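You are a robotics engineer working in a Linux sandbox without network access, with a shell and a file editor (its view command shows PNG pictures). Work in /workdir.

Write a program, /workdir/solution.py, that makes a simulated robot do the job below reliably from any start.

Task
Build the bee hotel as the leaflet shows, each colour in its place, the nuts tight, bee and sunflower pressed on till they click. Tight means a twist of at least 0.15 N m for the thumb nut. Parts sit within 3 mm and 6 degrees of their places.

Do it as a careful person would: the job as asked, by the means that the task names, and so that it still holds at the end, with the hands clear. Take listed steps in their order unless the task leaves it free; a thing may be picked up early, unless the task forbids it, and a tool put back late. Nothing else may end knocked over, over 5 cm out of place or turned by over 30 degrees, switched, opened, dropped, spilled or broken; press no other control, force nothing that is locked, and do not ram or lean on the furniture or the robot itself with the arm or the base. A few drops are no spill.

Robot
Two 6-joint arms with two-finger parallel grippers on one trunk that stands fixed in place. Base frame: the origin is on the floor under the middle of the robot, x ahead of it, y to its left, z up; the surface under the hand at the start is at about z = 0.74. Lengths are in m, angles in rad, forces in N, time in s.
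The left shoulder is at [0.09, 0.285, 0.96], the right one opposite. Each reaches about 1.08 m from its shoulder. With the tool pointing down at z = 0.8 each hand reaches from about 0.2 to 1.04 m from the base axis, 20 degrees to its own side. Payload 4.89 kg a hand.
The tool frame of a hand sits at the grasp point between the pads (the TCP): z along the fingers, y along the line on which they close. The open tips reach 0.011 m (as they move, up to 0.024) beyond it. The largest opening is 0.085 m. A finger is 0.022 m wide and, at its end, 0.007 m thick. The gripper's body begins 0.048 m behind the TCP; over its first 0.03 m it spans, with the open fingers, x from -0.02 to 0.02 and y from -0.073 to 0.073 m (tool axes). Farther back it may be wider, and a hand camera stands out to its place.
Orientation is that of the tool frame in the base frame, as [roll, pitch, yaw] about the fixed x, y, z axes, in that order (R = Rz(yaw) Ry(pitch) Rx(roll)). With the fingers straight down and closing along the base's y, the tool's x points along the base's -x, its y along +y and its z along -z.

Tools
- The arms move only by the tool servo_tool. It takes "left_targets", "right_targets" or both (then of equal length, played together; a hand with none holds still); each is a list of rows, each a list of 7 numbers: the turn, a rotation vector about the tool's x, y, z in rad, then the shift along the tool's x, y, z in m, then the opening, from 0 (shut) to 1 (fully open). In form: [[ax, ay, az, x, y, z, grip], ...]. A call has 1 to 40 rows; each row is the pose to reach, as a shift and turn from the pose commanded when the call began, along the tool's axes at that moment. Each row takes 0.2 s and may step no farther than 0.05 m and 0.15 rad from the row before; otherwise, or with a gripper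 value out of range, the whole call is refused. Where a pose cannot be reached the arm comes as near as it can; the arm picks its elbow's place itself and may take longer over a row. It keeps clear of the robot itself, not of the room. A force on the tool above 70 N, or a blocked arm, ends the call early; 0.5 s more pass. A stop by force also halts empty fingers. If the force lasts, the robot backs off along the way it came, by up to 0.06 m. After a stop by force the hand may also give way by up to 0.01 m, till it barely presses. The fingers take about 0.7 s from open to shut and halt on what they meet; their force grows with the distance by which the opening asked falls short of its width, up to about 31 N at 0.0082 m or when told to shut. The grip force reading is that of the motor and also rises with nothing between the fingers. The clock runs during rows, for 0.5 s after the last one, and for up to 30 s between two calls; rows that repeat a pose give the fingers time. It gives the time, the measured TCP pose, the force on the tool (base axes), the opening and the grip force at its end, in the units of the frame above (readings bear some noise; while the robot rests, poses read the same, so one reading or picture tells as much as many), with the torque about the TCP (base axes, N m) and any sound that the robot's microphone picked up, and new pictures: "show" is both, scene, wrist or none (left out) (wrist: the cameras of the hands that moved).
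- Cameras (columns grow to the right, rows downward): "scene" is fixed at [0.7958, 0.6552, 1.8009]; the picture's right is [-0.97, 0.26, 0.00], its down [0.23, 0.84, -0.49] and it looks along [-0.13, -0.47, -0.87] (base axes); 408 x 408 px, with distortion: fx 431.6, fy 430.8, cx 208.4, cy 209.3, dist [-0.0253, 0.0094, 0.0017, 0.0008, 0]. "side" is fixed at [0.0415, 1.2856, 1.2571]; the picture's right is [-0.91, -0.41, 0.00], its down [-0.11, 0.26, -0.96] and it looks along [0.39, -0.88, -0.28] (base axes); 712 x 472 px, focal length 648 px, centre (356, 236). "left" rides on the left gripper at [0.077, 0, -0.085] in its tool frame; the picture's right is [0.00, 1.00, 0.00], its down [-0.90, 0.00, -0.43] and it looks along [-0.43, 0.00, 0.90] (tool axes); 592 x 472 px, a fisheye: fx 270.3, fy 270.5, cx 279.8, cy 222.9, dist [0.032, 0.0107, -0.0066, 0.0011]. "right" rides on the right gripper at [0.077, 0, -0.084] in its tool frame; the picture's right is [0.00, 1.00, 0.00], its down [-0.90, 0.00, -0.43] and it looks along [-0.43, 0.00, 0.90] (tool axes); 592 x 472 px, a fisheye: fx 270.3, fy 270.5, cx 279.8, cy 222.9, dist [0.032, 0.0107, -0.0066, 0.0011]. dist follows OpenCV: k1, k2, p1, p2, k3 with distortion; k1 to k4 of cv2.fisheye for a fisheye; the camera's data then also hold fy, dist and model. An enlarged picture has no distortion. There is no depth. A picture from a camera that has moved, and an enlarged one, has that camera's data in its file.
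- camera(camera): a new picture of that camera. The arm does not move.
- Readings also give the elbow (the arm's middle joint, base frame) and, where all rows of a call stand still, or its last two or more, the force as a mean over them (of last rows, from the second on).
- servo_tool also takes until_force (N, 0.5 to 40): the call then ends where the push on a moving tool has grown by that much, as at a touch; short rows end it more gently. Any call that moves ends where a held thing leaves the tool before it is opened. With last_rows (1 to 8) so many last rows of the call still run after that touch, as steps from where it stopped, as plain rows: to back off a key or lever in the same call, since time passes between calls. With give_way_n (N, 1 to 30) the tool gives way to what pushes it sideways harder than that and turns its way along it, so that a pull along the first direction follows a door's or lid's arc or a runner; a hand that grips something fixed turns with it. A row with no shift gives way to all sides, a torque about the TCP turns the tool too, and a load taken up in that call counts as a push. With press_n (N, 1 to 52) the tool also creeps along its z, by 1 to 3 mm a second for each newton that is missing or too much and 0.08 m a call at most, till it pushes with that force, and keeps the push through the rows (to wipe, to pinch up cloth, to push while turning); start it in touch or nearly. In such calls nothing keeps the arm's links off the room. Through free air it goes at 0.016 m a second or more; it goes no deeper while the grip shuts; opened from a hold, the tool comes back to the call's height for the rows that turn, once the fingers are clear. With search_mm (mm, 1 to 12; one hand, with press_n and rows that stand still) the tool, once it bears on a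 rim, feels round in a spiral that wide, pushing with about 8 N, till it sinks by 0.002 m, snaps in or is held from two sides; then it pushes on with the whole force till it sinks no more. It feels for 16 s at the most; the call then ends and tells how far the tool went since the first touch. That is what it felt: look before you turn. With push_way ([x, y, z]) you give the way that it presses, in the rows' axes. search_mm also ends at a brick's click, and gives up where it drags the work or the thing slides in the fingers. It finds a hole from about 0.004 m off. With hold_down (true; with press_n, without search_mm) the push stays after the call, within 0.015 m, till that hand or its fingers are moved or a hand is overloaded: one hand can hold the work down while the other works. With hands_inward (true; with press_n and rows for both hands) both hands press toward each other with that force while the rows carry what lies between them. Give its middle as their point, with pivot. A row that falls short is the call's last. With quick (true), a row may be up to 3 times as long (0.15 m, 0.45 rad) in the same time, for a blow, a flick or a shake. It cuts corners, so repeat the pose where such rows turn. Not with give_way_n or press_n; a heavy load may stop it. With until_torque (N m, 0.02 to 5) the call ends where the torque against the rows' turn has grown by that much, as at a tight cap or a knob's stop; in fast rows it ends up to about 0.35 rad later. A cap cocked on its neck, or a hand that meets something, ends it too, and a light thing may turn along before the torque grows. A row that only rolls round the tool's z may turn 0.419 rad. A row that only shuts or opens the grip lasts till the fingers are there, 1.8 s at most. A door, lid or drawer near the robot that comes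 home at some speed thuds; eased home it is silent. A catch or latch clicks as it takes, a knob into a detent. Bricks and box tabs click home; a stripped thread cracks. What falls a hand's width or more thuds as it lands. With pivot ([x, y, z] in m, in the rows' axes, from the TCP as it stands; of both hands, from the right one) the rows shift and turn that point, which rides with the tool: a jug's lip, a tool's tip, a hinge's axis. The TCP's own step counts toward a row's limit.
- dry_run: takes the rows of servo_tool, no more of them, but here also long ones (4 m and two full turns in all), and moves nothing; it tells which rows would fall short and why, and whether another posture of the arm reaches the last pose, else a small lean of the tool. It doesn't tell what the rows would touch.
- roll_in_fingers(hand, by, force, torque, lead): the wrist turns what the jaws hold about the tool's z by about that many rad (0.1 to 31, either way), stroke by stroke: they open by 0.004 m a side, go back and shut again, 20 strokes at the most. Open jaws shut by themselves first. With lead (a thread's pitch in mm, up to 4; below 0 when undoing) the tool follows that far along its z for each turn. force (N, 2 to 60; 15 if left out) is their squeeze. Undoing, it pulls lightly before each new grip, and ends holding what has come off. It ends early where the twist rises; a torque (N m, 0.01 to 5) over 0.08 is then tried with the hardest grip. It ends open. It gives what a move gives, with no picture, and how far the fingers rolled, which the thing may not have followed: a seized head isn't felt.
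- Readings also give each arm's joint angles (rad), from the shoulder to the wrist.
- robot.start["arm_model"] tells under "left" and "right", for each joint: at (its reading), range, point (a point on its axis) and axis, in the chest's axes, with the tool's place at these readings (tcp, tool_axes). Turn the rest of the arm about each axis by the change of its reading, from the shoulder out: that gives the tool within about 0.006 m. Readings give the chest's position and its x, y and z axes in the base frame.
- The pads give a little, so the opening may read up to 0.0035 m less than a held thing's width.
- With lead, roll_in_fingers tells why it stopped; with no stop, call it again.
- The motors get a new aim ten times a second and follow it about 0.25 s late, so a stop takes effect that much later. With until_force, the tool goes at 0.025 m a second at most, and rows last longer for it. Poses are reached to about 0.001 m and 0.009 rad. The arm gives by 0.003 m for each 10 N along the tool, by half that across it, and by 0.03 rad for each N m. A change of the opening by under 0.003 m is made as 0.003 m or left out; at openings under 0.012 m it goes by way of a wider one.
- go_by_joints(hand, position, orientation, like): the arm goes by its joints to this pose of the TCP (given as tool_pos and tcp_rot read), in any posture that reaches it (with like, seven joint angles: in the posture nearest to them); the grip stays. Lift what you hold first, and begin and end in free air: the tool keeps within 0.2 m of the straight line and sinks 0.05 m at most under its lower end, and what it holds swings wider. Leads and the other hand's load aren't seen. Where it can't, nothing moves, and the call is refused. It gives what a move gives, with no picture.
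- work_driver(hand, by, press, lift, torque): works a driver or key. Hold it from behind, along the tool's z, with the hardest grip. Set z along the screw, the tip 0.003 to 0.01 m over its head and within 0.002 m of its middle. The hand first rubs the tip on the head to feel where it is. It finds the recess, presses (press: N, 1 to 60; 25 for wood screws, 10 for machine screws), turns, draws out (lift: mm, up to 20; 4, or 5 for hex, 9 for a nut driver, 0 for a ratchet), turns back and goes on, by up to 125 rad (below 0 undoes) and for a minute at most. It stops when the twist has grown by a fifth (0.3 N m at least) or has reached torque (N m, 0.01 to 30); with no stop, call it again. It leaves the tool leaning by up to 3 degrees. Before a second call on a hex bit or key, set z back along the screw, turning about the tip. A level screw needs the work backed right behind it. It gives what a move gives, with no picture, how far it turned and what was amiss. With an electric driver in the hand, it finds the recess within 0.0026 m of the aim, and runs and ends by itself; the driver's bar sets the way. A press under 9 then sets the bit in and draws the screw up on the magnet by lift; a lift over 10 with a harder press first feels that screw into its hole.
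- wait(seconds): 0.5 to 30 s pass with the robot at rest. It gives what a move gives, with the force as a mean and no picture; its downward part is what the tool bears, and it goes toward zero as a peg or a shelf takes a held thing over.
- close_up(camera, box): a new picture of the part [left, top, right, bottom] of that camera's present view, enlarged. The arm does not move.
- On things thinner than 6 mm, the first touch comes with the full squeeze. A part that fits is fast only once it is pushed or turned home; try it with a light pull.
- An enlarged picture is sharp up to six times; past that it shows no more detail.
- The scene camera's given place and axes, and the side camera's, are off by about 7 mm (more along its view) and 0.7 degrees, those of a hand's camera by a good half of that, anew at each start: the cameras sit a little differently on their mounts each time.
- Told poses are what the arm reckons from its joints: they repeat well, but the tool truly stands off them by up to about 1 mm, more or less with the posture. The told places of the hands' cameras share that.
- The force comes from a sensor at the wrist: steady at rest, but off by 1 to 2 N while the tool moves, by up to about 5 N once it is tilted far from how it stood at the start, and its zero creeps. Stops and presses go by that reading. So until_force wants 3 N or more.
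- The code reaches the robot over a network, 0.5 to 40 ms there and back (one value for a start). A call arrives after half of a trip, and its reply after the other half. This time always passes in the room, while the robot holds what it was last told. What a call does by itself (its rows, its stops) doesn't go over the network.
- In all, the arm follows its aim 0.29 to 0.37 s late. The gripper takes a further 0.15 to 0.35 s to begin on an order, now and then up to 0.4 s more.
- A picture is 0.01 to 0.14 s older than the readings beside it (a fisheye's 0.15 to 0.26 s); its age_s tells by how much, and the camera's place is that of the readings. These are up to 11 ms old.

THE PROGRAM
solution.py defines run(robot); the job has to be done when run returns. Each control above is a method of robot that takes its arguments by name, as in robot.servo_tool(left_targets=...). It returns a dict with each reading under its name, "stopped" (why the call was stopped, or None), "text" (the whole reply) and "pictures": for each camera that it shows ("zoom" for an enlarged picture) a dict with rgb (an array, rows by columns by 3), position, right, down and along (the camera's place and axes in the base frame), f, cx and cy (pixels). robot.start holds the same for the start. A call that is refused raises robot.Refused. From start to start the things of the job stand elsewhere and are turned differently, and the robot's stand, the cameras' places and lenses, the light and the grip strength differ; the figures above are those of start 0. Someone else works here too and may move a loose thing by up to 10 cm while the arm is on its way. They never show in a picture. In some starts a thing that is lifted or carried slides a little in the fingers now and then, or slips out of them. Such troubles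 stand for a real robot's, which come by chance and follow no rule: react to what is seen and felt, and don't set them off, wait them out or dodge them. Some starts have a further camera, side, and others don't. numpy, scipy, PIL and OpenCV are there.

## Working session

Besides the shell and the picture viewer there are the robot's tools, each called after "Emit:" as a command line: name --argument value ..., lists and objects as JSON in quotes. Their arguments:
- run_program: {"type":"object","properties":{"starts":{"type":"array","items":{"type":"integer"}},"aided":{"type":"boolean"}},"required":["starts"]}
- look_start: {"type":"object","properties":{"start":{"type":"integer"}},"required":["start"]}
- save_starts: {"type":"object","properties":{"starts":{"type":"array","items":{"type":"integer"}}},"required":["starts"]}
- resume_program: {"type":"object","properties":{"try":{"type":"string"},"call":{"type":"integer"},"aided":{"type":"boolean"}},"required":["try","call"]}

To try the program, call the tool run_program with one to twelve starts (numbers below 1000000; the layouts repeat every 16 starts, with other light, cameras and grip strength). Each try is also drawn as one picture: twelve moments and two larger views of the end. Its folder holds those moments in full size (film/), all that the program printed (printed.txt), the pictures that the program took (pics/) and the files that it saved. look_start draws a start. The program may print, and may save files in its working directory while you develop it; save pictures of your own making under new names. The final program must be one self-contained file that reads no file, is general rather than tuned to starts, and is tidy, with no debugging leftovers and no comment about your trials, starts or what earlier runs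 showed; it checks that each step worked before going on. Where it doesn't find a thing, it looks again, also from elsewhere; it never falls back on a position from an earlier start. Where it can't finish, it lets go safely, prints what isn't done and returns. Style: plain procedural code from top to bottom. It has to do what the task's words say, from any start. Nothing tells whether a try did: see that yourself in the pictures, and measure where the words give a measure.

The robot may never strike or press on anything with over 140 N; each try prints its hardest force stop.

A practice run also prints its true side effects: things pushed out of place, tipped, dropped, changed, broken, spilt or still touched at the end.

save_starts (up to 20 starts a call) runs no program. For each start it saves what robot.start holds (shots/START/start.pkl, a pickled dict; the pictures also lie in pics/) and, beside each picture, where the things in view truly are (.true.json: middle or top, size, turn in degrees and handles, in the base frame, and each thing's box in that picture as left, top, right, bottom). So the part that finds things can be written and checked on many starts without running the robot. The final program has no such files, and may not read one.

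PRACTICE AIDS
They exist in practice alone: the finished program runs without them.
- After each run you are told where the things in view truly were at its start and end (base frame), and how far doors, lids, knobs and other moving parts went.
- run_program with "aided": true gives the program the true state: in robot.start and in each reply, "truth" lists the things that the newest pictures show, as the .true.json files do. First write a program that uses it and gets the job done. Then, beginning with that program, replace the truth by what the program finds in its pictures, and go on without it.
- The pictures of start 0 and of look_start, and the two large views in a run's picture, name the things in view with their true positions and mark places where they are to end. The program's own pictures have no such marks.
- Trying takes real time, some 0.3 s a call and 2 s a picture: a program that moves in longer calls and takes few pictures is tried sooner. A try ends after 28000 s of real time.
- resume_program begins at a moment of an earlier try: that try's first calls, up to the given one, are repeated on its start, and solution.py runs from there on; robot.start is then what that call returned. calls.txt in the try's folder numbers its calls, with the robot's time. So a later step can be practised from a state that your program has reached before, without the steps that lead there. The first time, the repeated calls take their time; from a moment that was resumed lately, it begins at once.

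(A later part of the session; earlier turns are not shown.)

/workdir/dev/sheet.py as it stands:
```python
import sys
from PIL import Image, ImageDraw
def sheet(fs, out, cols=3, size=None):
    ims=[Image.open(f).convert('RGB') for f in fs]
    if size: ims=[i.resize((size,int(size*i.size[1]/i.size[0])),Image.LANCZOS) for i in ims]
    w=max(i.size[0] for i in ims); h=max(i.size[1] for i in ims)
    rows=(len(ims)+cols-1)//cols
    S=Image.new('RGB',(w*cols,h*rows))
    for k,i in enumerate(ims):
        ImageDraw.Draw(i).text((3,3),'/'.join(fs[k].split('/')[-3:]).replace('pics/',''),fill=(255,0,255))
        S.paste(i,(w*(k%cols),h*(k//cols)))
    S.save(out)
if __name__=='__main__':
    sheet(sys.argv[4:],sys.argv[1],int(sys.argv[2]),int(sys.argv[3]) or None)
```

Emit:
run_program --starts '[18,19,20,21,22,23]'

```text
start 18: the program ran to its end; ended at 1182 s after 540 calls; force stops 0; side effects: none; picture: runs/019_start18/film.png
truly, at the start (base frame, m): hexagon back board middle [0.627, -0.027, 0.785], turned 100.0 degrees; brown bamboo cane middle [0.758, 0.373, 0.767], turned 111.0 degrees; beige bamboo cane middle [0.856, 0.001, 0.767], turned -165.0 degrees; green bamboo cane middle [0.702, 0.364, 0.767], turned 78.0 degrees; beige bamboo cane middle [0.608, 0.141, 0.767], turned -85.0 degrees; green bamboo cane middle [0.67, 0.315, 0.767], turned -152.0 degrees; beige bamboo cane middle [0.868, 0.301, 0.767], turned 166.0 degrees; green bamboo cane middle [1.02, 0.232, 0.767], turned 73.0 degrees; yellow wall slat middle [0.726, 0.21, 0.781], turned -124.0 degrees; yellow wall slat middle [0.761, 0.186, 0.781], turned -124.0 degrees; yellow wall slat middle [0.795, 0.162, 0.781], turned -124.0 degrees; white wall slat middle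 [0.802, -0.199, 0.781], turned -88.0 degrees; white wall slat middle [0.844, -0.198, 0.781], turned -88.0 degrees; white wall slat middle [0.886, -0.196, 0.781], turned -88.0 degrees; hexagon rim middle [0.94, -0.417, 0.747], turned -24.0 degrees; thumb nut middle [0.929, 0.237, 0.747], turned 71.0 degrees
truly, at the end (base frame, m): hexagon back board middle [0.623, -0.025, 0.785], turned 100.0 degrees; brown bamboo cane middle [0.636, -0.022, 0.783], turned 46.0 degrees; beige bamboo cane middle [0.613, -0.041, 0.783], turned -34.0 degrees; green bamboo cane middle [0.64, -0.052, 0.783], turned 132.0 degrees; beige bamboo cane middle [0.63, 0.006, 0.783], turned -151.0 degrees; green bamboo cane middle [0.608, -0.012, 0.783], turned 121.0 degrees; beige bamboo cane middle [0.662, -0.032, 0.783], turned 146.0 degrees; green bamboo cane middle [0.658, -0.004, 0.783], turned -54.0 degrees; yellow wall slat middle [0.624, 0.042, 0.779], turned -170.0 degrees; yellow wall slat middle [0.585, -0.064, 0.779], turned -50.0 degrees; yellow wall slat middle [0.697, -0.046, 0.779], turned 70.0 degrees; white wall slat middle [0.574, 0.0, 0.779], turned -110.0 degrees; white wall slat middle [0.646, -0.087, 0.779], turned 10.0 degrees; white wall slat middle [0.686, 0.02, 0.779], turned 130.0 degrees; hexagon rim middle [0.636, -0.023, 0.819], turned 100.0 degrees; thumb nut middle [0.657, 0.035, 0.828], turned -72.0 degrees
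005  0.0006]
      (v129 call 494)
  hotel share 0.96 hits 273 [-0.15  0.12  0.17] 0.01 [ 0.0013 -0.0022]
      (v130 call 495)
  lowered False [-0.33 -0.24  9.53] [-0.9 -0.4  0.8]
    [call 497] stopped: stopped in row 8 (right hand): touch
  lowered True [ 0.25 -0.03  3.43] [0.1 0.1 0.3]
  in hand share 1.00 hits 34 [-0.26 -0.08  0.12] [ 0.    -0.002  0.001]
      (v131 call 499)
  hotel share 0.96 hits 273 [ 0.01 -0.09 -0.02] 0.01 [ 0.0014 -0.0022]
      (v132 call 500)
  lowered False [0.06 0.7  9.54] [-0.3 -0.1  0.9]
    [call 502] stopped: stopped in row 9 (right hand): touch
  lowered True [ 0.15 -0.79  0.74] [0.2 0.6 1.2]
    [call 503] heard: snap
  fitted share 0.97 hits 58 [-0.09 -0.51 -0.52]
      (v133 call 506)
  [state at call 506]
pick bee left 0.0 4.6 True [ 538. -268.]
  locate bee score 0.97 share 0.89 hits 71 [-0.39  2.75  0.01] 11.1
      (v134 call 509)
  locate bee score 0.89 share 0.84 hits 67 [ 0.28 -0.02 -0.02] -0.5
      (v135 call 511)
  shut 18.9 34.1 [0.  0.5 1.2] [-0.29  0.47 -0.27]
  in hand share 0.80 hits 41 [-0.08  0.12  1.02] [ 0.0006 -0.0318 -0.0018]
      (v136 call 516)
  hotel share 0.89 hits 375 [-0.9   2.14 -0.63] 0.13 [ 0.0015 -0.0006]
      (v137 call 517)
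  lowered False [-0.43 -0.52 10.29] [-0.4 -0.3  1.3]
    [call 519] stopped: stopped in row 8 (left hand): touch
  lowered True [0.41 0.35 4.28] [ 0.2 -0.8  1.1]
  in hand share 0.86 hits 48 [0.3  0.41 0.24] [ 0.0006 -0.0032 -0.0016]
      (v138 call 521)
  hotel share 0.91 hits 354 [-0.02  0.15 -0.07] 0.03 [ 0.0018 -0.0007]
      (v139 call 522)
  lowered False [ 0.23 -0.6   9.63] [0.1 0.4 0.8]
    [call 524] stopped: stopped in row 8 (left hand): touch
  lowered True [0.12 0.5  4.33] [-0.2 -0.4  1.8]
  in hand share 0.86 hits 44 [ 0.03 -0.73 -0.35] [ 0.0004  0.0038 -0.0013]
      (v140 call 526)
  hotel share 0.90 hits 345 [-0.26 -0.05  0.09] -0.02 [ 0.0016 -0.0007]
      (v141 call 527)
  lowered False [-0.27 -0.13  9.37] [-0.5 -1.1  1.1]
    [call 529] stopped: stopped in row 8 (left hand): touch
  lowered True [ 0.23 -0.33  4.47] [ 0.2 -0.4  0.9]
  in hand share 0.85 hits 44 [ 0.06  0.25 -0.44] [ 0.0006  0.003  -0.0014]
      (v142 call 531)
  hotel share 0.90 hits 342 [ 0.11 -0.13  0.16] 0.02 [ 0.0019 -0.0008]
      (v143 call 532)
  lowered False [-0.52 -0.    9.56] [-0.6 -0.1  0.9]
  lowered False [ 0.81 -0.26  0.05] [-0.8  0.2  4.8]
    [call 535] heard: snap
  fitted share 0.89 hits 59 [ 0.94 -0.17  0.65]
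      (v144 call 538)
The bee hotel is built.

start 19: the program ran to its end; ended at 1151 s after 515 calls; force stops 0; side effects: none; picture: runs/019_start19/film.png
truly, at the start (base frame, m): hexagon back board middle [0.542, -0.041, 0.785], turned 85.0 degrees; brown bamboo cane middle [0.673, 0.319, 0.767], turned -123.0 degrees; beige bamboo cane middle [0.645, 0.392, 0.767], turned -27.0 degrees; green bamboo cane middle [0.923, 0.225, 0.767], turned 161.0 degrees; beige bamboo cane middle [0.591, 0.113, 0.767], turned -25.0 degrees; green bamboo cane middle [0.577, 0.188, 0.767], turned -180.0 degrees; beige bamboo cane middle [0.44, 0.403, 0.767], turned -5.0 degrees; green bamboo cane middle [0.83, 0.374, 0.767], turned -25.0 degrees; yellow wall slat middle [0.667, 0.171, 0.781], turned -94.0 degrees; yellow wall slat middle [0.709, 0.168, 0.781], turned -94.0 degrees; yellow wall slat middle [0.751, 0.165, 0.781], turned -94.0 degrees; white wall slat middle [0.744, -0.135, 0.781], turned -76.0 degrees; white wall slat middle [0.785, -0.125, 0.781], turned -76.0 degrees; white wall slat middle [0.825, -0.114, 0.781], turned -76.0 degrees; hexagon rim middle [0.685, -0.447, 0.747], turned 6.0 degrees; thumb nut middle [0.808, 0.05, 0.747], turned 179.0 degrees
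truly, at the end (base frame, m): hexagon back board middle [0.545, -0.041, 0.785], turned 85.0 degrees; brown bamboo cane middle [0.558, -0.042, 0.783], turned -99.0 degrees; beige bamboo cane middle [0.581, -0.058, 0.783], turned -71.0 degrees; green bamboo cane middle [0.584, -0.029, 0.783], turned 61.0 degrees; beige bamboo cane middle [0.531, -0.054, 0.783], turned -59.0 degrees; green bamboo cane middle [0.533, -0.025, 0.783], turned 157.0 degrees; beige bamboo cane middle [0.56, -0.012, 0.783], turned -114.0 degrees; green bamboo cane middle [0.556, -0.071, 0.783], turned 22.0 degrees; yellow wall slat middle [0.563, 0.024, 0.779], turned 176.0 degrees; yellow wall slat middle [0.499, -0.07, 0.779], turned -65.0 degrees; yellow wall slat middle [0.611, -0.079, 0.779], turned 55.0 degrees; white wall slat middle [0.504, -0.004, 0.779], turned -125.0 degrees; white wall slat middle [0.552, -0.107, 0.779], turned -5.0 degrees; white wall slat middle [0.617, -0.013, 0.779], turned 115.0 degrees; hexagon rim middle [0.557, -0.041, 0.819], turned 86.0 degrees; thumb nut middle [0.584, -0.097, 0.828], turned -134.0 degrees
 1019.1
  stroke 4.6 h -0.4 z 0.7 idle -0.03 -> roll -1.90 T 0.01 z -0.7 [0.2 1.9 6.1] 1031.7
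  stroke 4.6 h -1.1 z 0.4 idle -0.01    [call 462] stopped: stopped in row 12 (left hand): the torque grew by the amount asked; the commanded pose is now the measured one
 -> roll -1.83 T -0.11 z -0.8 [ 0.4 -0.3  0. ] 1042.6
  twists [0.15 0.18 0.22 0.25] z -1.1
  hotel share 0.85 hits 724 [ 1.01  0.48 -0.  ] -1.02 [-0.0004 -0.0009]
      (v119 call 471)
  fitted share 0.99 hits 69 [0.83 0.5  0.48]
      (v120 call 472)
  [state at call 472]
pick sunflower right 0.0 2.0 True [ 838. -254.]
  locate sunflower score 1.00 share 0.94 hits 85 [ 1.51 -1.31 -0.23] -12.4
      (v121 call 475)
pick sunflower right 0.0 2.0 True [ 840. -255.]
  locate sunflower score 1.00 share 0.95 hits 86 [ 0.04  0.02 -0.03] 0.1
      (v122 call 477)
  locate sunflower score 0.94 share 0.95 hits 76 [-0.23 -0.37  0.  ] -0.1
      (v123 call 479)
  shut 14.9 30.9 [-0.9 -0.8  1. ] [-0.42 -0.25  0.11]
  in hand share 1.00 hits 33 [-0.25 -0.13 -0.21] [ 0.0001  0.0033 -0.0013]
      (v124 call 484)
  hotel share 0.93 hits 344 [-0.93 -0.54 -0.63] -0.21 [-0.0012  0.0006]
      (v125 call 485)
  lowered False [ 0.4  -0.64 10.07] [-0.9 -0.8  0.5]
    [call 487] stopped: stopped in row 7 (right hand): touch
  lowered True [-0.44  0.3   3.47] [-0.5 -1.   0.4]
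  in hand share 1.00 hits 35 [-0.34  0.24  0.27] [-0.0001  0.003  -0.001 ]
      (v126 call 489)
  hotel share 0.93 hits 319 [-0.04 -0.01  0.05] -0.0 [-0.0013  0.001 ]
      (v127 call 490)
  lowered False [-0.24  0.61  9.66] [-0.8 -0.5  1.2]
    [call 492] stopped: stopped in row 9 (right hand): touch
  lowered True [-0.32  0.21  2.86] [-0.3 -1.1  0.6]
    [call 493] heard: snap
  fitted share 0.95 hits 57 [-0.57 -0.51  0.17]
      (v128 call 496)
  [state at call 496]
pick bee right 0.0 4.9 True [ 764. -246.]
  locate bee score 0.98 share 0.91 hits 73 [-0.61  1.48 -0.25] -2.8
      (v129 call 498)
  locate bee score 0.90 share 0.85 hits 68 [ 0.12 -0.42 -0.02] -0.0
      (v130 call 500)
  shut 18.8 31.2 [-0.9 -1.5  1.3] [ 0.49 -0.16  0.31]
  in hand share 0.82 hits 40 [-0.17  0.01  0.9 ] [-0.0012  0.0167  0.0031]
      (v131 call 506)
  hotel share 0.94 hits 368 [-0.63  0.28  0.38] 0.15 [-0.0032  0.0042]
      (v132 call 507)
  lowered False [0.39 0.04 9.52] [-0.7 -0.8  1. ]
  lowered False [-0.27  0.03 -0.48] [-0.5 -1.8  4. ]
    [call 510] heard: snap
  fitted share 0.88 hits 56 [ 0.76  0.26 -0.43]
      (v133 call 513)
The bee hotel is built.

start 20: the program ran to its end; ended at 1202 s after 529 calls; force stops 0; side effects: none; picture: runs/019_start20/film.png
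truly, at the start (base frame, m): hexagon back board middle [0.727, -0.211, 0.785], turned -97.0 degrees; brown bamboo cane middle [0.971, 0.182, 0.767], turned 155.0 degrees; beige bamboo cane middle [0.95, 0.049, 0.767], turned 178.0 degrees; green bamboo cane middle [0.882, -0.083, 0.767], turned 17.0 degrees; beige bamboo cane middle [0.637, 0.182, 0.767], turned 79.0 degrees; green bamboo cane middle [0.554, 0.016, 0.767], turned 138.0 degrees; beige bamboo cane middle [0.915, 0.097, 0.767], turned -22.0 degrees; green bamboo cane middle [0.824, 0.156, 0.767], turned 4.0 degrees; yellow wall slat middle [0.677, -0.003, 0.781], turned -78.0 degrees; yellow wall slat middle [0.718, 0.007, 0.781], turned -78.0 degrees; yellow wall slat middle [0.759, 0.016, 0.781], turned -78.0 degrees; white wall slat middle [0.621, -0.39, 0.781], turned -105.0 degrees; white wall slat middle [0.662, -0.4, 0.781], turned -105.0 degrees; white wall slat middle [0.702, -0.411, 0.781], turned -105.0 degrees; hexagon rim middle [0.871, -0.652, 0.747], turned -43.0 degrees; thumb nut middle [0.582, 0.139, 0.747], turned -22.0 degrees
truly, at the end (base frame, m): hexagon back board middle [0.728, -0.211, 0.785], turned -98.0 degrees; brown bamboo cane middle [0.715, -0.209, 0.783], turned 103.0 degrees; beige bamboo cane middle [0.692, -0.191, 0.783], turned 169.0 degrees; green bamboo cane middle [0.689, -0.22, 0.783], turned 19.0 degrees; beige bamboo cane middle [0.711, -0.239, 0.783], turned 131.0 degrees; green bamboo cane middle [0.738, -0.228, 0.783], turned -153.0 degrees; beige bamboo cane middle [0.742, -0.199, 0.783], turned 45.0 degrees; green bamboo cane middle [0.72, -0.181, 0.783], turned -79.0 degrees; yellow wall slat middle [0.707, -0.274, 0.779], turned -8.0 degrees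; yellow wall slat middle [0.776, -0.185, 0.779], turned 112.0 degrees; yellow wall slat middle [0.664, -0.169, 0.779], turned -128.0 degrees; white wall slat middle [0.767, -0.249, 0.779], turned 52.0 degrees; white wall slat middle [0.725, -0.144, 0.779], turned 172.0 degrees; white wall slat middle [0.655, -0.235, 0.779], turned -68.0 degrees; hexagon rim middle [0.715, -0.21, 0.819], turned -98.0 degrees; thumb nut middle [0.776, -0.218, 0.828], turned 41.0 degrees
   8.5] 1065.4
  stroke 4.6 h 0.3 z 0.5 idle 0.00 -> roll -1.90 T 0.03 z -0.1 [-0.8 -1.6  6.2] 1077.3
  stroke 4.6 h -0.5 z -0.2 idle 0.01 -> roll -1.90 T 0.03 z -1.0 [ 0.9 -1.7  6. ] 1088.4
  stroke 4.6 h -1.2 z 0.6 idle -0.01    [call 480] stopped: stopped in row 12 (right hand): the torque grew by the amount asked; the commanded pose is now the measured one
 -> roll -1.68 T -0.10 z -0.1 [ 0.7  0.  -0.1] 1100.3
  twists [0.14 0.19 0.22 0.27] z -0.1
  hotel share 0.90 hits 787 [ 0.12 -0.06 -0.08] -0.08 [0.0003 0.0007]
      (v123 call 489)
  fitted share 0.91 hits 64 [0.32 0.04 0.13]
      (v124 call 490)
  [state at call 490]
pick sunflower right 0.0 2.2 True [ 836. -360.]
  locate sunflower score 1.00 share 0.95 hits 86 [3.08 0.23 1.19] 10.7
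      (v125 call 492)
  locate sunflower score 0.92 share 0.95 hits 77 [-0.19 -0.2   0.01] -0.1
      (v126 call 494)
  shut 14.9 39.2 [ 1.3 -1.  -0.5] [-0.28  0.27 -0.  ]
  in hand share 1.00 hits 38 [ 0.28  0.22 -0.73] [-0.0005  0.0017  0.0024]
      (v127 call 499)
  hotel share 0.97 hits 459 [0.17 0.11 0.08] -0.07 [-0.0008 -0.0001]
      (v128 call 500)
  lowered False [ 0.76 -0.11  9.72] [ 0.8 -0.6 -0.9]
    [call 502] stopped: stopped in row 9 (right hand): touch
  lowered True [0.16 0.39 1.72] [ 1.3 -0.9  0.3]
    [call 503] heard: snap
  fitted share 0.97 hits 61 [ 0.04 -0.18 -0.3 ]
      (v129 call 506)
  [state at call 506]
pick bee right 0.0 4.9 True [ 888. -178.]
  locate bee score 0.99 share 0.91 hits 73 [2.26 1.22 1.16] 3.1
      (v130 call 508)
  locate bee score 0.93 share 0.84 hits 67 [-0.04 -0.31 -0.02] -0.2
      (v131 call 510)
  shut 18.8 39.2 [ 1.4 -0.9 -0.3] [-0.72 -0.21  0.23]
  in hand share 0.86 hits 44 [-0.19  0.16  0.1 ] [ 0.0011 -0.0004 -0.0008]
      (v132 call 515)
  hotel share 0.89 hits 357 [-0.4  -0.28  0.22] 0.23 [ 0.001  -0.0007]
      (v133 call 516)
  lowered False [-0.48  0.05 10.13] [ 0.9 -1.1 -0.8]
    [call 518] stopped: stopped in row 7 (right hand): touch
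  lowered True [ 0.71 -0.4   5.13] [ 1.1 -1.  -0.2]
  in hand share 0.81 hits 43 [-0.08  0.17  0.81] [ 0.0001 -0.0291  0.0011]
      (v134 call 520)
  hotel share 0.89 hits 338 [0.01 0.07 0.02] -0.01 [ 0.0008 -0.0014]
      (v135 call 521)
  lowered False [-0.35  0.11 10.6 ] [ 1.4 -0.9 -1.1]
    [call 523] stopped: stopped in row 9 (right hand): touch
  lowered True [-0.15  0.51  2.8 ] [ 1.4 -0.7 -1.1]
    [call 524] heard: snap
  fitted share 0.81 hits 52 [ 0.85  0.24 -0.32]
      (v136 call 527)
The bee hotel is built.

start 21: the program ran to its end; ended at 1198 s after 533 calls; force stops 0; side effects: none; picture: runs/019_start21/film.png
truly, at the start (base frame, m): hexagon back board middle [0.779, -0.143, 0.785], turned -4.0 degrees; brown bamboo cane middle [0.777, 0.418, 0.767], turned 108.0 degrees; beige bamboo cane middle [0.618, 0.204, 0.767], turned -45.0 degrees; green bamboo cane middle [0.607, -0.042, 0.767], turned 104.0 degrees; beige bamboo cane middle [0.542, 0.066, 0.767], turned 50.0 degrees; green bamboo cane middle [0.732, 0.29, 0.767], turned -80.0 degrees; beige bamboo cane middle [0.497, 0.255, 0.767], turned -3.0 degrees; green bamboo cane middle [0.81, 0.166, 0.767], turned 19.0 degrees; yellow wall slat middle [0.621, 0.097, 0.781], turned -114.0 degrees; yellow wall slat middle [0.659, 0.079, 0.781], turned -114.0 degrees; yellow wall slat middle [0.697, 0.062, 0.781], turned -114.0 degrees; white wall slat middle [0.604, -0.358, 0.781], turned -69.0 degrees; white wall slat middle [0.643, -0.343, 0.781], turned -69.0 degrees; white wall slat middle [0.682, -0.327, 0.781], turned -69.0 degrees; hexagon rim middle [0.644, -0.601, 0.747], turned 156.0 degrees; thumb nut middle [0.644, -0.132, 0.747], turned -157.0 degrees
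truly, at the end (base frame, m): hexagon back board middle [0.781, -0.144, 0.785], turned -4.0 degrees; brown bamboo cane middle [0.779, -0.157, 0.783], turned 59.0 degrees; beige bamboo cane middle [0.763, -0.181, 0.783], turned -50.0 degrees; green bamboo cane middle [0.796, -0.133, 0.783], turned -9.0 degrees; beige bamboo cane middle [0.767, -0.13, 0.783], turned 1.0 degrees; green bamboo cane middle [0.75, -0.154, 0.783], turned -74.0 degrees; beige bamboo cane middle [0.808, -0.159, 0.783], turned -52.0 degrees; green bamboo cane middle [0.793, -0.182, 0.783], turned 83.0 degrees; yellow wall slat middle [0.845, -0.161, 0.779], turned 86.0 degrees; yellow wall slat middle [0.752, -0.098, 0.779], turned -154.0 degrees; yellow wall slat middle [0.743, -0.211, 0.779], turned -34.0 degrees; white wall slat middle [0.817, -0.103, 0.779], turned 146.0 degrees; white wall slat middle [0.714, -0.152, 0.779], turned -94.0 degrees; white wall slat middle [0.809, -0.215, 0.779], turned 26.0 degrees; hexagon rim middle [0.78, -0.156, 0.819], turned -5.0 degrees; thumb nut middle [0.724, -0.183, 0.828], turned -157.0 degrees
  (v126 call 482)
  shut 14.8 41.8 [ 0.5 -1.3 -0.1] [ 0.01 -0.17 -0.08]
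  in hand share 1.00 hits 37 [-0.03  0.24  0.09] [-0.0003  0.0019  0.0004]
      (v127 call 487)
  hotel share 0.97 hits 345 [0.13 0.21 0.07] -0.1 [-0.0005  0.0005]
      (v128 call 488)
  lowered False [-0.03  0.05 10.9 ] [ 0.4 -1.1  0.9]
    [call 490] stopped: stopped in row 10 (right hand): touch
  lowered True [-0.03 -0.17  0.7 ] [ 0.5 -1.3  1.7]
    [call 491] heard: snap
  fitted share 0.97 hits 60 [-0.01  0.43 -0.22]
      (v129 call 494)
  [state at call 494]
pick bee right 0.0 5.7 True [ 806. -312.]
  locate bee score 0.92 share 0.88 hits 70 [0.98 0.2  0.54] 10.7
      (v130 call 497)
  locate bee score 0.79 share 0.64 hits 51 [ 0.1  -0.15 -0.05] 179.0
      (v131 call 499)
  shut 18.9 41.4 [ 0.3 -1.3  0.6] [-0.28 -0.05  0.46]
  in hand share 0.69 hits 34 [ 1.1   0.03 -1.85] [-0.0005  0.089  -0.0002]
  in hand share 0.77 hits 46 [-2.18  0.12  6.46] [-0.0004 -0.3694  0.0003]
      (v132 call 505)
  hotel share 0.84 hits 886 [ 0.02 -0.43 -0.55] 0.04 [0.     0.0025]
      (v133 call 506)
  lowered False [-1.54 -1.31 11.41] [ 0.2 -1.2 -1.1]
  lowered False [-1.34 -1.11 11.61] [ 0.3 -0.9 -1.5]
  in hand share 0.69 hits 40 [-0.18 -0.15 -1.15] [ 0.0008  0.0765 -0.0005]
  in hand share 0.69 hits 40 [-0.18 -0.15 -1.15] [ 0.0008  0.0765 -0.0005]
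      (v134 call 510)
  hotel share 0.87 hits 878 [0.02 0.06 0.2 ] 0.17 [-0.0031  0.001 ]
      (v135 call 511)
  lowered False [-3.02 -1.63 19.7 ] [-0.1 -1.2 -1.7]
  lowered False [-3.83 -1.79 18.84] [ 0.3 -1.5 -1.5]
  in hand share 0.63 hits 37 [ 0.35 -0.03 -1.34] [ 0.001   0.0243 -0.0002]
  in hand share 0.63 hits 37 [ 0.35 -0.03 -1.34] [ 0.001   0.0243 -0.0002]
      (v136 call 515)
  hotel share 0.86 hits 872 [0.18 0.15 0.01] -0.03 [-0.003   0.0013]
      (v137 call 516)
  lowered False [-5.93 -2.55 27.43] [ 0.2 -1.  -1.5]
  lowered False [-5.93 -2.55 27.43] [ 0.2 -1.1 -1.6]
  in hand share 0.79 hits 46 [-0.73 -0.12 -1.22] [ 0.0006  0.1056 -0.002 ]
      (v138 call 520)
  hotel share 0.86 hits 871 [ 0.09  0.11 -0.12] -0.01 [-0.0024  0.0013]
      (v139 call 521)
  lowered False [ 0.33 -0.24 10.63] [ 0.  -1.5 -0.6]
    [call 523] stopped: stopped in row 10 (right hand): touch
  lowered True [ 0.67 -0.2   0.7 ] [-0.2 -1.1 -0.1]
    [call 528] stopped: stopped in row 20 (right hand): touch
    [call 529] heard: snap
  pushed True -0.18 [-5.7 -3.3 24.2]
  fitted share 0.83 hits 19 [0.22 0.82 0.42]
      (v140 call 531)
The bee hotel is built.

start 22: the program ran to its end; ended at 1275 s after 568 calls; force stops 0; side effects: none; picture: runs/019_start22/film.png
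truly, at the start (base frame, m): hexagon back board middle [0.733, -0.133, 0.785], turned -88.0 degrees; brown bamboo cane middle [0.933, 0.114, 0.767], turned -89.0 degrees; beige bamboo cane middle [0.738, 0.402, 0.767], turned -152.0 degrees; green bamboo cane middle [0.568, 0.251, 0.767], turned -5.0 degrees; beige bamboo cane middle [0.84, 0.117, 0.767], turned 14.0 degrees; green bamboo cane middle [0.536, -0.008, 0.767], turned -124.0 degrees; beige bamboo cane middle [0.734, 0.265, 0.767], turned 36.0 degrees; green bamboo cane middle [0.609, 0.052, 0.767], turned -36.0 degrees; yellow wall slat middle [0.667, 0.096, 0.781], turned -93.0 degrees; yellow wall slat middle [0.709, 0.093, 0.781], turned -93.0 degrees; yellow wall slat middle [0.751, 0.091, 0.781], turned -93.0 degrees; white wall slat middle [0.629, -0.366, 0.781], turned -88.0 degrees; white wall slat middle [0.671, -0.364, 0.781], turned -88.0 degrees; white wall slat middle [0.713, -0.363, 0.781], turned -88.0 degrees; hexagon rim middle [0.586, -0.575, 0.747], turned -36.0 degrees; thumb nut middle [0.492, 0.123, 0.747], turned -100.0 degrees
truly, at the end (base frame, m): hexagon back board middle [0.735, -0.13, 0.785], turned -89.0 degrees; brown bamboo cane middle [0.721, -0.131, 0.783], turned -116.0 degrees; beige bamboo cane middle [0.747, -0.115, 0.783], turned 44.0 degrees; green bamboo cane middle [0.721, -0.101, 0.783], turned -84.0 degrees; beige bamboo cane middle [0.696, -0.117, 0.783], turned -65.0 degrees; green bamboo cane middle [0.748, -0.144, 0.783], turned -44.0 degrees; beige bamboo cane middle [0.722, -0.16, 0.783], turned 127.0 degrees; green bamboo cane middle [0.697, -0.145, 0.783], turned -5.0 degrees; yellow wall slat middle [0.724, -0.196, 0.779], turned 1.0 degrees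; yellow wall slat middle [0.778, -0.096, 0.779], turned 121.0 degrees; yellow wall slat middle [0.664, -0.099, 0.779], turned -119.0 degrees; white wall slat middle [0.78, -0.161, 0.779], turned 61.0 degrees; white wall slat middle [0.72, -0.065, 0.779], turned -179.0 degrees; white wall slat middle [0.666, -0.164, 0.779], turned -59.0 degrees; hexagon rim middle [0.722, -0.13, 0.819], turned -89.0 degrees; thumb nut middle [0.783, -0.129, 0.828], turned -61.0 degrees
.2 [1.8 0.4 6.2] 1142.7
  stroke 4.6 h -0.4 z 0.5 idle 0.00 -> roll -1.90 T 0.00 z -0.4 [-1.1 -0.5  6.8] 1154.2
  stroke 4.6 h -1.1 z 0.5 idle -0.01    [call 516] stopped: stopped in row 12 (right hand): the torque grew by the amount asked; the commanded pose is now the measured one
 -> roll -1.85 T -0.10 z -0.6 [ 0.6 -0.6  1.7] 1165.8
  twists [0.13 0.19 0.21 0.24] z -0.8
  hotel share 0.89 hits 775 [0.26 0.07 0.08] 0.2 [-0.0002 -0.0022]
      (v139 call 525)
  fitted share 0.94 hits 66 [-0.15  0.45 -0.95]
      (v140 call 526)
  [state at call 526]
pick sunflower right 0.0 2.2 True [ 776. -472.]
  locate sunflower score 1.00 share 0.93 hits 86 [ 1.6   0.69 -0.28] -13.4
      (v141 call 529)
pick sunflower right 0.0 2.2 True [ 778. -471.]
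  locate sunflower score 1.00 share 0.94 hits 85 [-0.   -0.07  0.02] 0.1
      (v142 call 531)
  locate sunflower score 0.95 share 0.95 hits 75 [-0.17  0.03  0.  ] -0.0
      (v143 call 533)
  shut 14.9 43.9 [ 0.3 -0.1  0.7] [-0.03  0.55  0.44]
  in hand share 1.00 hits 38 [0.02 0.07 0.08] [ 0.0001  0.0017 -0.001 ]
      (v144 call 538)
  hotel share 0.90 hits 359 [ 0.71 -0.66 -0.34] 0.05 [-0.0001  0.0017]
      (v145 call 539)
  lowered False [0.01 0.01 9.29] [0.2 0.1 0.5]
    [call 541] stopped: stopped in row 8 (right hand): touch
  lowered True [0.07 0.27 3.58] [ 0.8 -0.1  0.3]
  in hand share 1.00 hits 38 [ 0.09 -0.07 -0.09] [ 0.0001  0.0004 -0.0008]
      (v146 call 543)
  hotel share 0.92 hits 363 [-0.09  0.07  0.05] -0.07 [-0.0001  0.0017]
      (v147 call 544)
  lowered False [ 0.1   0.06 10.32] [ 0.5 -0.4  0.9]
    [call 546] stopped: stopped in row 9 (right hand): touch
  lowered True [0.04 0.5  1.02] [ 0.6 -0.4  1.6]
    [call 547] heard: snap
  fitted share 0.97 hits 60 [-0.76 -0.01  0.21]
      (v148 call 550)
  [state at call 550]
pick bee right 0.0 4.8 True [ 778. -300.]
  locate bee score 0.98 share 0.91 hits 73 [ 1.04 -0.88 -0.29] 8.9
      (v149 call 552)
  locate bee score 0.91 share 0.85 hits 68 [ 0.05 -0.28 -0.01] 0.6
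      (v150 call 554)
  shut 18.9 43.9 [0.4 0.6 1. ] [-0.29  0.37 -0.03]
  in hand share 0.87 hits 46 [-0.3   0.3   1.44] [ 0.     -0.0342  0.0022]
      (v151 call 559)
  hotel share 0.91 hits 342 [-0.52 -0.16  0.31] 0.13 [ 0.0015 -0.001 ]
      (v152 call 560)
  lowered False [ 0.38 -0.46  9.61] [ 0.3 -0.4  0.2]
  lowered False [-0.17  0.7  -0.99] [ 0.3 -0.2  4.6]
    [call 563] heard: snap
  fitted share 0.89 hits 57 [ 0.15  0.19 -0.55]
      (v153 call 566)
The bee hotel is built.

start 23: the program ran to its end; ended at 1394 s after 610 calls; force stops 0; side effects: none; picture: runs/019_start23/film.png
truly, at the start (base frame, m): hexagon back board middle [0.831, -0.141, 0.785], turned -90.0 degrees; brown bamboo cane middle [0.598, -0.057, 0.767], turned 79.0 degrees; beige bamboo cane middle [0.748, 0.143, 0.767], turned 174.0 degrees; green bamboo cane middle [0.596, -0.001, 0.767], turned -168.0 degrees; beige bamboo cane middle [0.871, 0.15, 0.767], turned 82.0 degrees; green bamboo cane middle [0.879, 0.051, 0.767], turned -121.0 degrees; beige bamboo cane middle [0.655, 0.287, 0.767], turned 119.0 degrees; green bamboo cane middle [0.596, 0.275, 0.767], turned 53.0 degrees; yellow wall slat middle [0.736, 0.019, 0.781], turned -76.0 degrees; yellow wall slat middle [0.777, 0.029, 0.781], turned -76.0 degrees; yellow wall slat middle [0.818, 0.038, 0.781], turned -76.0 degrees; white wall slat middle [0.827, -0.345, 0.781], turned -82.0 degrees; white wall slat middle [0.869, -0.339, 0.781], turned -82.0 degrees; white wall slat middle [0.91, -0.333, 0.781], turned -82.0 degrees; hexagon rim middle [0.707, -0.519, 0.747], turned 79.0 degrees; thumb nut middle [0.918, 0.102, 0.747], turned 175.0 degrees
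truly, at the end (base frame, m): hexagon back board middle [0.831, -0.14, 0.785], turned -91.0 degrees; brown bamboo cane middle [0.817, -0.139, 0.783], turned -12.0 degrees; beige bamboo cane middle [0.842, -0.126, 0.783], turned 129.0 degrees; green bamboo cane middle [0.818, -0.11, 0.783], turned 101.0 degrees; beige bamboo cane middle [0.793, -0.125, 0.783], turned 36.0 degrees; green bamboo cane middle [0.793, -0.153, 0.783], turned -116.0 degrees; beige bamboo cane middle [0.817, -0.169, 0.783], turned 162.0 degrees; green bamboo cane middle [0.843, -0.155, 0.783], turned 103.0 degrees; yellow wall slat middle [0.816, -0.205, 0.779], turned -1.0 degrees; yellow wall slat middle [0.875, -0.108, 0.779], turned 119.0 degrees; yellow wall slat middle [0.762, -0.106, 0.779], turned -121.0 degrees; white wall slat middle [0.874, -0.173, 0.779], turned 59.0 degrees; white wall slat middle [0.819, -0.074, 0.779], turned 179.0 degrees; white wall slat middle [0.761, -0.172, 0.779], turned -61.0 degrees; hexagon rim middle [0.817, -0.139, 0.819], turned -91.0 degrees; thumb nut middle [0.786, -0.192, 0.828], turned 162.0 degrees
90 T 0.02 z -0.8 [-2.4  2.3  6.4] 1268.3
  stroke 4.6 h -2.3 z 0.5 idle -0.01    [call 557] stopped: stopped in row 12 (right hand): the torque grew by the amount asked; the commanded pose is now the measured one
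 -> roll -1.70 T -0.12 z -0.2 [-0.1  0.3  1.4] 1281.0
  twists [0.17 0.18 0.24 0.14 0.13 0.24] z -1.4
  hotel share 0.89 hits 775 [-0.22 -0.05 -0.03] -0.16 [-0.001   0.0016]
      (v154 call 568)
  fitted share 0.94 hits 66 [-0.08 -0.3  -0.4 ]
      (v155 call 569)
  [state at call 569]
pick sunflower right 0.0 2.4 True [ 666. -126.]
  locate sunflower score 1.00 share 0.93 hits 85 [ 1.51 -0.6  -0.03] -17.6
      (v156 call 571)
pick sunflower right 0.0 2.4 True [ 668. -127.]
  locate sunflower score 1.00 share 0.92 hits 83 [-0.46 -0.06 -0.01] 0.1
      (v157 call 573)
  locate sunflower score 0.93 share 0.95 hits 73 [ 0.2  -0.03  0.02] 0.0
      (v158 call 575)
  shut 14.8 33.0 [ 0.5 -0.1  1.5] [-0.04 -0.01 -0.2 ]
  in hand share 1.00 hits 33 [-0.15  0.02 -0.48] [0.0001 0.0063 0.0008]
      (v159 call 580)
  hotel share 0.96 hits 436 [-0.3  -0.15  0.  ] -0.05 [-0.0009  0.0012]
      (v160 call 581)
  lowered False [-0.45  0.26 10.49] [-0.4 -0.5  0.5]
    [call 583] stopped: stopped in row 7 (right hand): touch
  lowered True [0.13 0.22 3.99] [ 0.1 -0.3  0.3]
  in hand share 1.00 hits 35 [-0.01  0.13  0.2 ] [0.0002 0.0016 0.0001]
      (v161 call 585)
  hotel share 0.96 hits 403 [ 0.31 -0.14 -0.17] -0.22 [-0.0011  0.0015]
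      (v162 call 586)
  lowered False [0.79 0.23 9.96] [-0.2 -0.9  0.6]
    [call 588] stopped: stopped in row 9 (right hand): touch
  lowered True [-0.27  0.17  1.56] [0.  0.1 2.2]
    [call 589] heard: snap
  fitted share 0.97 hits 69 [-0.55 -0.57  0.2 ]
      (v163 call 592)
  [state at call 592]
pick bee right 0.0 4.6 True [ 666. -324.]
  locate bee score 0.98 share 0.94 hits 75 [ 1.34 -1.44 -0.05] 7.7
      (v164 call 594)
  locate bee score 0.88 share 0.88 hits 70 [ 0.03 -0.   -0.02] -0.2
      (v165 call 596)
  shut 18.9 32.6 [ 0.2 -0.1  1.4] [-0.26 -0.46  0.04]
  in hand share 0.92 hits 47 [-0.61  0.13 -0.17] [0.     0.0326 0.0019]
      (v166 call 601)
  hotel share 0.94 hits 374 [-0.29 -0.28  0.03] 0.33 [0.     0.0015]
      (v167 call 602)
  lowered False [-0.31 -0.09  9.19] [-0.4 -0.5  0.6]
    [call 604] stopped: stopped in row 9 (right hand): touch
  lowered True [0.11 0.3  1.19] [-0.4  0.   1.5]
    [call 605] heard: snap
  fitted share 0.79 hits 52 [ 0.63 -0.11  0.32]
      (v168 call 608)
The bee hotel is built.
```

```bash
cd /workdir; python3 dev/dg.py 019 | cut -c1-220
```

```text
== 019_start18 grip ['34.0']
   in hand share 0.73 hits 60 [ 2.23 -1.35 -3.05] [ 0.006  -0.0386 -0.0061] (v059 call 154) <green cane left 0.45>
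   lowered True [-0.38 -0.4   4.15] [0.1 0.4 0.4]  <yellow slat left 0.0>
   lowered True [0.3  0.89 8.43] [0.2 0.9 0.6]  <white slat right 0.0>
   stroke 4.6 h -0.9 z 0.5 idle 0.01    [call 334] stopped: stopped in row 12 (left hand): the torque grew by the amount asked; the commanded pose is now the measured one  <nut left 0.0 2.2>
   stroke 4.6 h -1.4 z 0.0 idle 0.01    [call 398] stopped: stopped in row 12 (left hand): the torque grew by the amount asked; the commanded pose is now the measured one  <nut left 0.0 2.5>
   stroke 4.6 h -1.4 z 0.6 idle -0.01    [call 467] stopped: stopped in row 12 (left hand): the torque grew by the amount asked; the commanded pose is now the measured one  <nut left 0.0 2.6>
   lowered True [ 0.11 -0.4   3.18] [0.  0.  0.5]  <sunflower right 0.0 2.0>
   lowered True [ 0.25 -0.03  3.43] [0.1 0.1 0.3]  <sunflower right 0.0 2.0>
   lowered True [0.41 0.35 4.28] [ 0.2 -0.8  1.1]  <bee left 0.0 4.6>
   lowered True [0.12 0.5  4.33] [-0.2 -0.4  1.8]  <bee left 0.0 4.6>
   lowered True [ 0.23 -0.33  4.47] [ 0.2 -0.4  0.9]  <bee left 0.0 4.6>
   The bee hotel is built.  
== 019_start19 grip ['31.4']
   stroke 4.6 h 0.0 z -0.3 idle -0.01    [call 326] stopped: stopped in row 12 (right hand): the torque grew by the amount asked; the commanded pose is now the measured one  <nut right 0.0 2.4>
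   stroke 4.6 h -1.7 z 0.5 idle -0.01    [call 392] stopped: stopped in row 12 (left hand): the torque grew by the amount asked; the commanded pose is now the measured one  <nut left 0.0 2.5>
   stroke 4.6 h -1.1 z 0.4 idle -0.01    [call 462] stopped: stopped in row 12 (left hand): the torque grew by the amount asked; the commanded pose is now the measured one  <nut left 0.0 2.3>
   lowered True [-0.44  0.3   3.47] [-0.5 -1.   0.4]  <sunflower right 0.0 2.0>
   lowered True [-0.32  0.21  2.86] [-0.3 -1.1  0.6]  <sunflower right 0.0 2.0>
   The bee hotel is built.  
== 019_start20 grip ['39.0']
   locate rim score 0.80 share 0.68 hits 188 [ 2.8  -0.69  1.5 ] -61.3 (v092 call 258) <rim right 0.0 2.6>
   locate rim score 0.81 share 0.69 hits 192 [-0.34 -0.01  0.3 ] -0.0 (v093 call 260) <rim right 0.0 2.6>
   locate rim score 0.67 share 0.70 hits 170 [0.21 0.04 0.01] 0.0 (v094 call 262) <rim right 0.0 2.6>
   stroke 4.6 h -1.3 z 0.6 idle -0.01    [call 329] stopped: stopped in row 12 (right hand): the torque grew by the amount asked; the commanded pose is now the measured one  <nut right 0.0 2.5>
   stroke 4.6 h -0.1 z 0.0 idle -0.01    [call 397] stopped: stopped in row 11 (left hand): the torque grew by the amount asked; the commanded pose is now the measured one  <nut left 0.0 2.3>
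   set down nut [613. 175. 739.]  <nut left 0.0 8.6>
   stroke 4.6 h -1.2 z 0.6 idle -0.01    [call 480] stopped: stopped in row 12 (right hand): the torque grew by the amount asked; the commanded pose is now the measured one  <nut right 0.0 2.2>
   lowered True [ 0.71 -0.4   5.13] [ 1.1 -1.  -0.2]  <bee right 0.0 4.9>
   lowered True [-0.15  0.51  2.8 ] [ 1.4 -0.7 -1.1]  <bee right 0.0 4.9>
   The bee hotel is built.  
== 019_start21 grip ['42.0']
   lowered True [0.07 0.5  7.56] [ 0.1 -1.3 -0.8]  <yellow slat right 0.0>
   stroke 4.6 h -0.6 z 0.1 idle 0.03    [call 333] stopped: stopped in row 12 (right hand): the torque grew by the amount asked; the commanded pose is now the measured one  <nut right 0.0 2.3>
   stroke 4.6 h -0.8 z -0.5 idle 0.02    [call 399] stopped: stopped in row 12 (right hand): the torque grew by the amount asked; the commanded pose is now the measured one  <nut right 0.0 2.3>
   stroke 4.6 h -0.9 z 0.1 idle 0.01    [call 466] stopped: stopped in row 12 (right hand): the torque grew by the amount asked; the commanded pose is now the measured one  <nut right 0.0 2.7>
   locate bee score 0.79 share 0.64 hits 51 [ 0.1  -0.15 -0.05] 179.0 (v131 call 499) <bee right 0.0 5.7>
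   in hand share 0.69 hits 34 [ 1.1   0.03 -1.85] [-0.0005  0.089  -0.0002]  <bee right 0.0 5.7>
   in hand share 0.69 hits 40 [-0.18 -0.15 -1.15] [ 0.0008  0.0765 -0.0005]  <bee right 0.0 5.7>
   in hand share 0.69 hits 40 [-0.18 -0.15 -1.15] [ 0.0008  0.0765 -0.0005] (v134 call 510) <bee right 0.0 5.7>
   in hand share 0.63 hits 37 [ 0.35 -0.03 -1.34] [ 0.001   0.0243 -0.0002]  <bee right 0.0 5.7>
   in hand share 0.63 hits 37 [ 0.35 -0.03 -1.34] [ 0.001   0.0243 -0.0002] (v136 call 515) <bee right 0.0 5.7>
   pushed True -0.18 [-5.7 -3.3 24.2]  <bee right 0.0 5.7>
   fitted share 0.83 hits 19 [0.22 0.82 0.42] (v140 call 531) <bee right 0.0 5.7>
   The bee hotel is built.  
== 019_start22 grip ['43.4']
   lowered True [0.45 0.39 9.74] [ 0.2 -0.1  0.8]  <yellow slat right 0.0>
   locate rim score 0.80 share 0.70 hits 194 [ 0.18 -3.11  0.21] -59.7 (v094 call 262) <rim right 0.0 2.6>
   locate rim score 0.67 share 0.38 hits 98 [-2.79 -3.75 -0.38] 0.1 (v096 call 266) <rim right 0.0 2.6>
   Trouble: the rim is not where it was.  <rim right 0.0 2.6>
   fitted share 0.67 hits 159 [-0.05  0.34  0.03] (v113 call 309) <rim right 0.0 2.6>
   stroke 4.6 h -1.4 z 0.2 idle 0.01    [call 365] stopped: stopped in row 12 (right hand): the torque grew by the amount asked; the commanded pose is now the measured one  <nut right 0.0 2.5>
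   stroke 4.6 h -0.6 z 0.2 idle -0.01    [call 432] stopped: stopped in row 12 (left hand): the torque grew by the amount asked; the commanded pose is now the measured one  <nut left 0.0 2.4>
   set down nut [578. -25. 739.]  <nut right 0.15 10.0>
   stroke 4.6 h -1.1 z 0.5 idle -0.01    [call 516] stopped: stopped in row 12 (right hand): the torque grew by the amount asked; the commanded pose is now the measured one  <nut right 0.0 2.2>
   lowered True [0.07 0.27 3.58] [ 0.8 -0.1  0.3]  <sunflower right 0.0 2.2>
   The bee hotel is built.  
== 019_start23 grip ['32.9']
   locate rim score 0.69 share 0.46 hits 120 [3.09 3.66 0.04] -0.0 (v094 call 259) <rim right 0.0 2.7>
   Trouble: the rim is not where it was.  <rim right 0.0 2.7>
   locate rim score 0.69 share 0.48 hits 125 [ 2.99  3.29 -0.07] -0.0 (v108 call 291) <rim right 0.0 2.7>
   Trouble: the rim is not where it was.  <rim right 0.0 2.7>
   fitted share 0.71 hits 173 [-0.31  0.01  0.34] (v125 call 335) <rim right 0.0 2.7>
   set down nut [623. 175. 740.]  <nut left 0.0 8.5>
   stroke 4.6 h -1.7 z -0.4 idle -0.01    [call 406] stopped: stopped in row 12 (right hand): the torque grew by the amount asked; the commanded pose is now the measured one  <nut right 0.0 2.8>
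   stroke 4.6 h -1.2 z -0.4 idle 0.00    [call 474] stopped: stopped in row 12 (left hand): the torque grew by the amount asked; the commanded pose is now the measured one  <nut left 0.0 2.7>
   set down nut [623. 150. 740.]  <nut left 0.15 9.9>
   stroke 4.6 h -2.3 z 0.5 idle -0.01    [call 557] stopped: stopped in row 12 (right hand): the torque grew by the amount asked; the commanded pose is now the measured one  <nut right 0.0 2.2>
   lowered True [0.13 0.22 3.99] [ 0.1 -0.3  0.3]  <sunflower right 0.0 2.4>
   The bee hotel is built.  
```

```bash
cd /workdir; python3 dev/sheet.py pics/s.png 4 400 runs/019_start21/v13{0,1,2,4,6,8,9}.jpg runs/019_start21/v140.jpg; ls runs/019_start21/film
```

```text
00_0s.png
01_38s.png
02_85s.png
03_145s.png
04_204s.png
05_292s.png
06_367s.png
07_511s.png
08_706s.png
09_873s.png
10_1022s.png
11_1198s.png
```

View /workdir/pics/s.png

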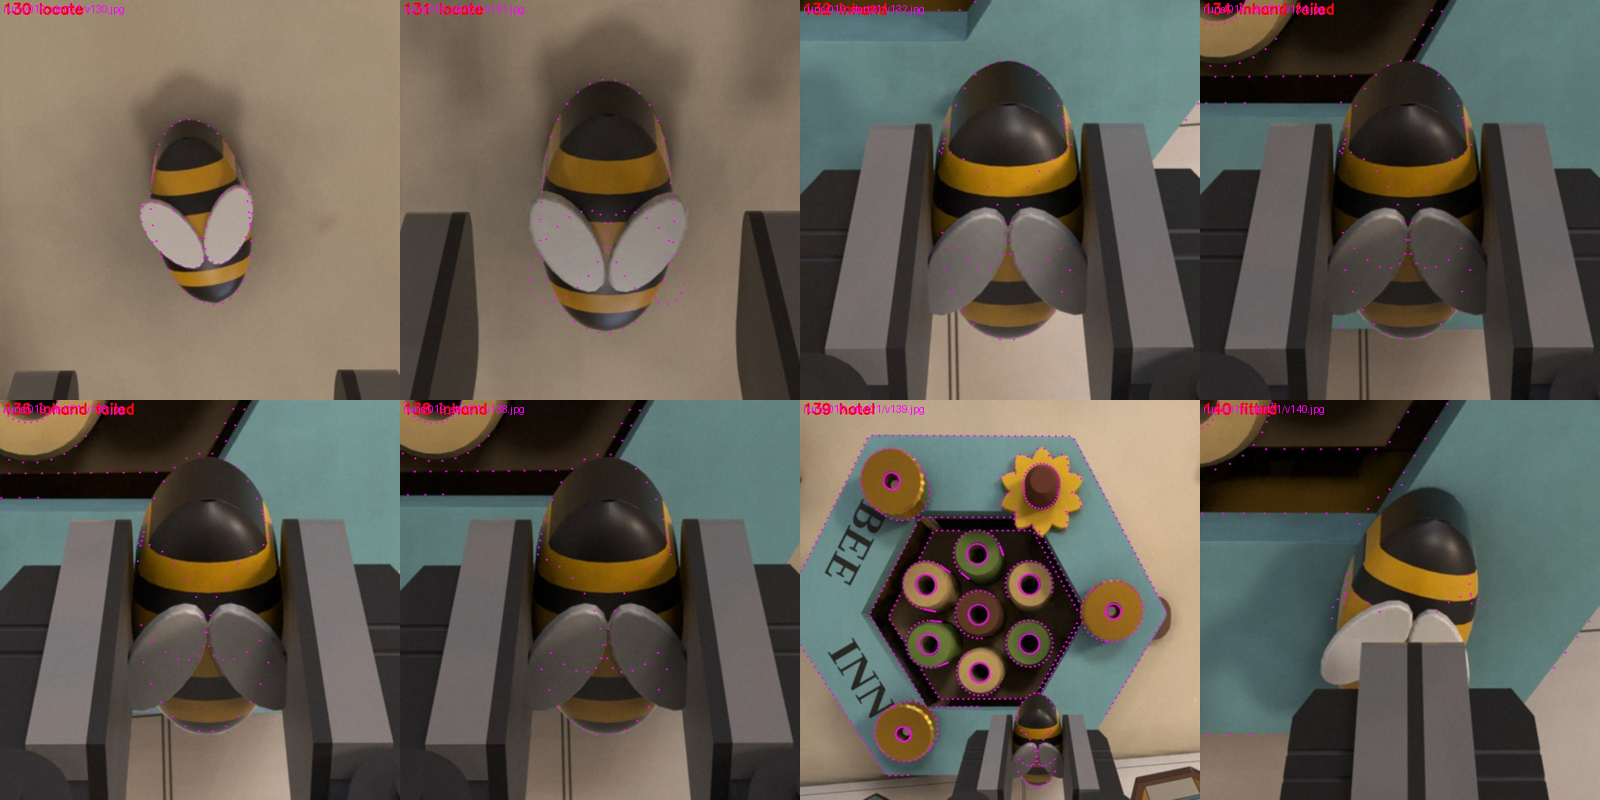

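```bash
cd /workdir; python3 dev/sheet.py pics/s.png 3 520 runs/019_start22/v09{5,6}.jpg runs/019_start23/v09{3,4}.jpg runs/019_start20/v094.jpg runs/019_start18/v059.jpg; grep -A12 'pick rim' runs/019_start2[23]/printed.txt | grep -v '(v' | cut -c17-150 | grep -v find
```

```text
/printed.txt:pick rim right 0.0 2.6 True [ 586. -572.]
/printed.txt-  locate rim score 0.80 share 0.70 hits 194 [ 0.18 -3.11  0.21] -59.7
/printed.txt:pick rim right 0.0 2.6 True [ 586. -575.]
/printed.txt-  locate rim score 0.80 share 0.81 hits 232 [-0.29  0.6   0.03] -0.0
/printed.txt-  locate rim score 0.67 share 0.38 hits 98 [-2.79 -3.75 -0.38] 0.1
/printed.txt-Trouble: the rim is not where it was.
/printed.txt-  [state at call 266]

/printed.txt:pick rim right 0.0 2.6 True [ 586. -573.]
/printed.txt-  locate rim score 0.80 share 0.77 hits 221 [-0.01 -2.12  0.26] -0.0
/printed.txt-  locate rim score 0.67 share 0.76 hits 190 [-0.04 -0.01  0.03] 0.0
/printed.txt-  shut 32.1 44.0 [ 0.3 -0.4  0.7] [0.07 0.14 0.02]
/printed.txt-  in hand share 0.89 hits 170 [ 0.05 -0.02  0.51] [-0.0032  0.0011 -0.0074]
/printed.txt-  hotel share 0.89 hits 398 [1.88 1.83 0.02] -0.16 [-0.0042 -0.0007]
/printed.txt-  lowered False [ 0.4  -0.74 22.04] [ 0.3 -0.6 -0.4]
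/printed.txt-    [call 306] stopped: stopped in row 12 (right hand): touch
/printed.txt-  lowered True [0.65 0.15 0.13] [ 0.5 -0.1  1.4]

/printed.txt:pick rim right 0.0 2.6 True [ 704. -518.]
/printed.txt-  locate rim score 0.80 share 0.77 hits 211 [ 2.91 -1.34  0.3 ] 60.7
/printed.txt:pick rim right 0.0 2.7 True [ 707. -519.]
/printed.txt-  locate rim score 0.81 share 0.83 hits 239 [ 0.24 -0.09 -0.21] 0.0
/printed.txt-  locate rim score 0.69 share 0.46 hits 120 [3.09 3.66 0.04] -0.0
/printed.txt-Trouble: the rim is not where it was.
/printed.txt-  [state at call 259]

/printed.txt:pick rim right 0.0 2.7 True [ 705. -517.]
/printed.txt-  locate rim score 0.82 share 0.81 hits 234 [ 1.86 -1.91  0.2 ] -0.0
/printed.txt-  locate rim score 0.69 share 0.48 hits 125 [ 2.99  3.29 -0.07] -0.0
/printed.txt-Trouble: the rim is not where it was.
/printed.txt-  [state at call 291]

/printed.txt:pick rim right 0.0 2.7 True [ 705. -517.]
/printed.txt-  locate rim score 0.81 share 0.83 hits 238 [ 2.07 -2.11  0.11] -0.0
/printed.txt-  locate rim score 0.69 share 0.82 hits 208 [0.03 0.18 0.15] 0.0
/printed.txt-  shut 31.3 32.9 [-0.1  0.4  2. ] [ 0.7   0.06 -0.35]
/printed.txt-  in hand share 0.88 hits 161 [-0.29 -0.2   0.28] [-0.002  -0.0025  0.0007]
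/printed.txt-  hotel share 0.85 hits 392 [ 0.06 -0.07 -0.1 ] 0.07 [-0.0011  0.0017]
/printed.txt-  lowered False [ 0.45 -0.15 22.18] [0.4 0.  0.7]
/printed.txt-  lowered False [ 0.04 -0.02 -0.02] [-0.8 -0.7  4.7]
/printed.txt-  fitted share 0.71 hits 173 [-0.31  0.01  0.34]
```

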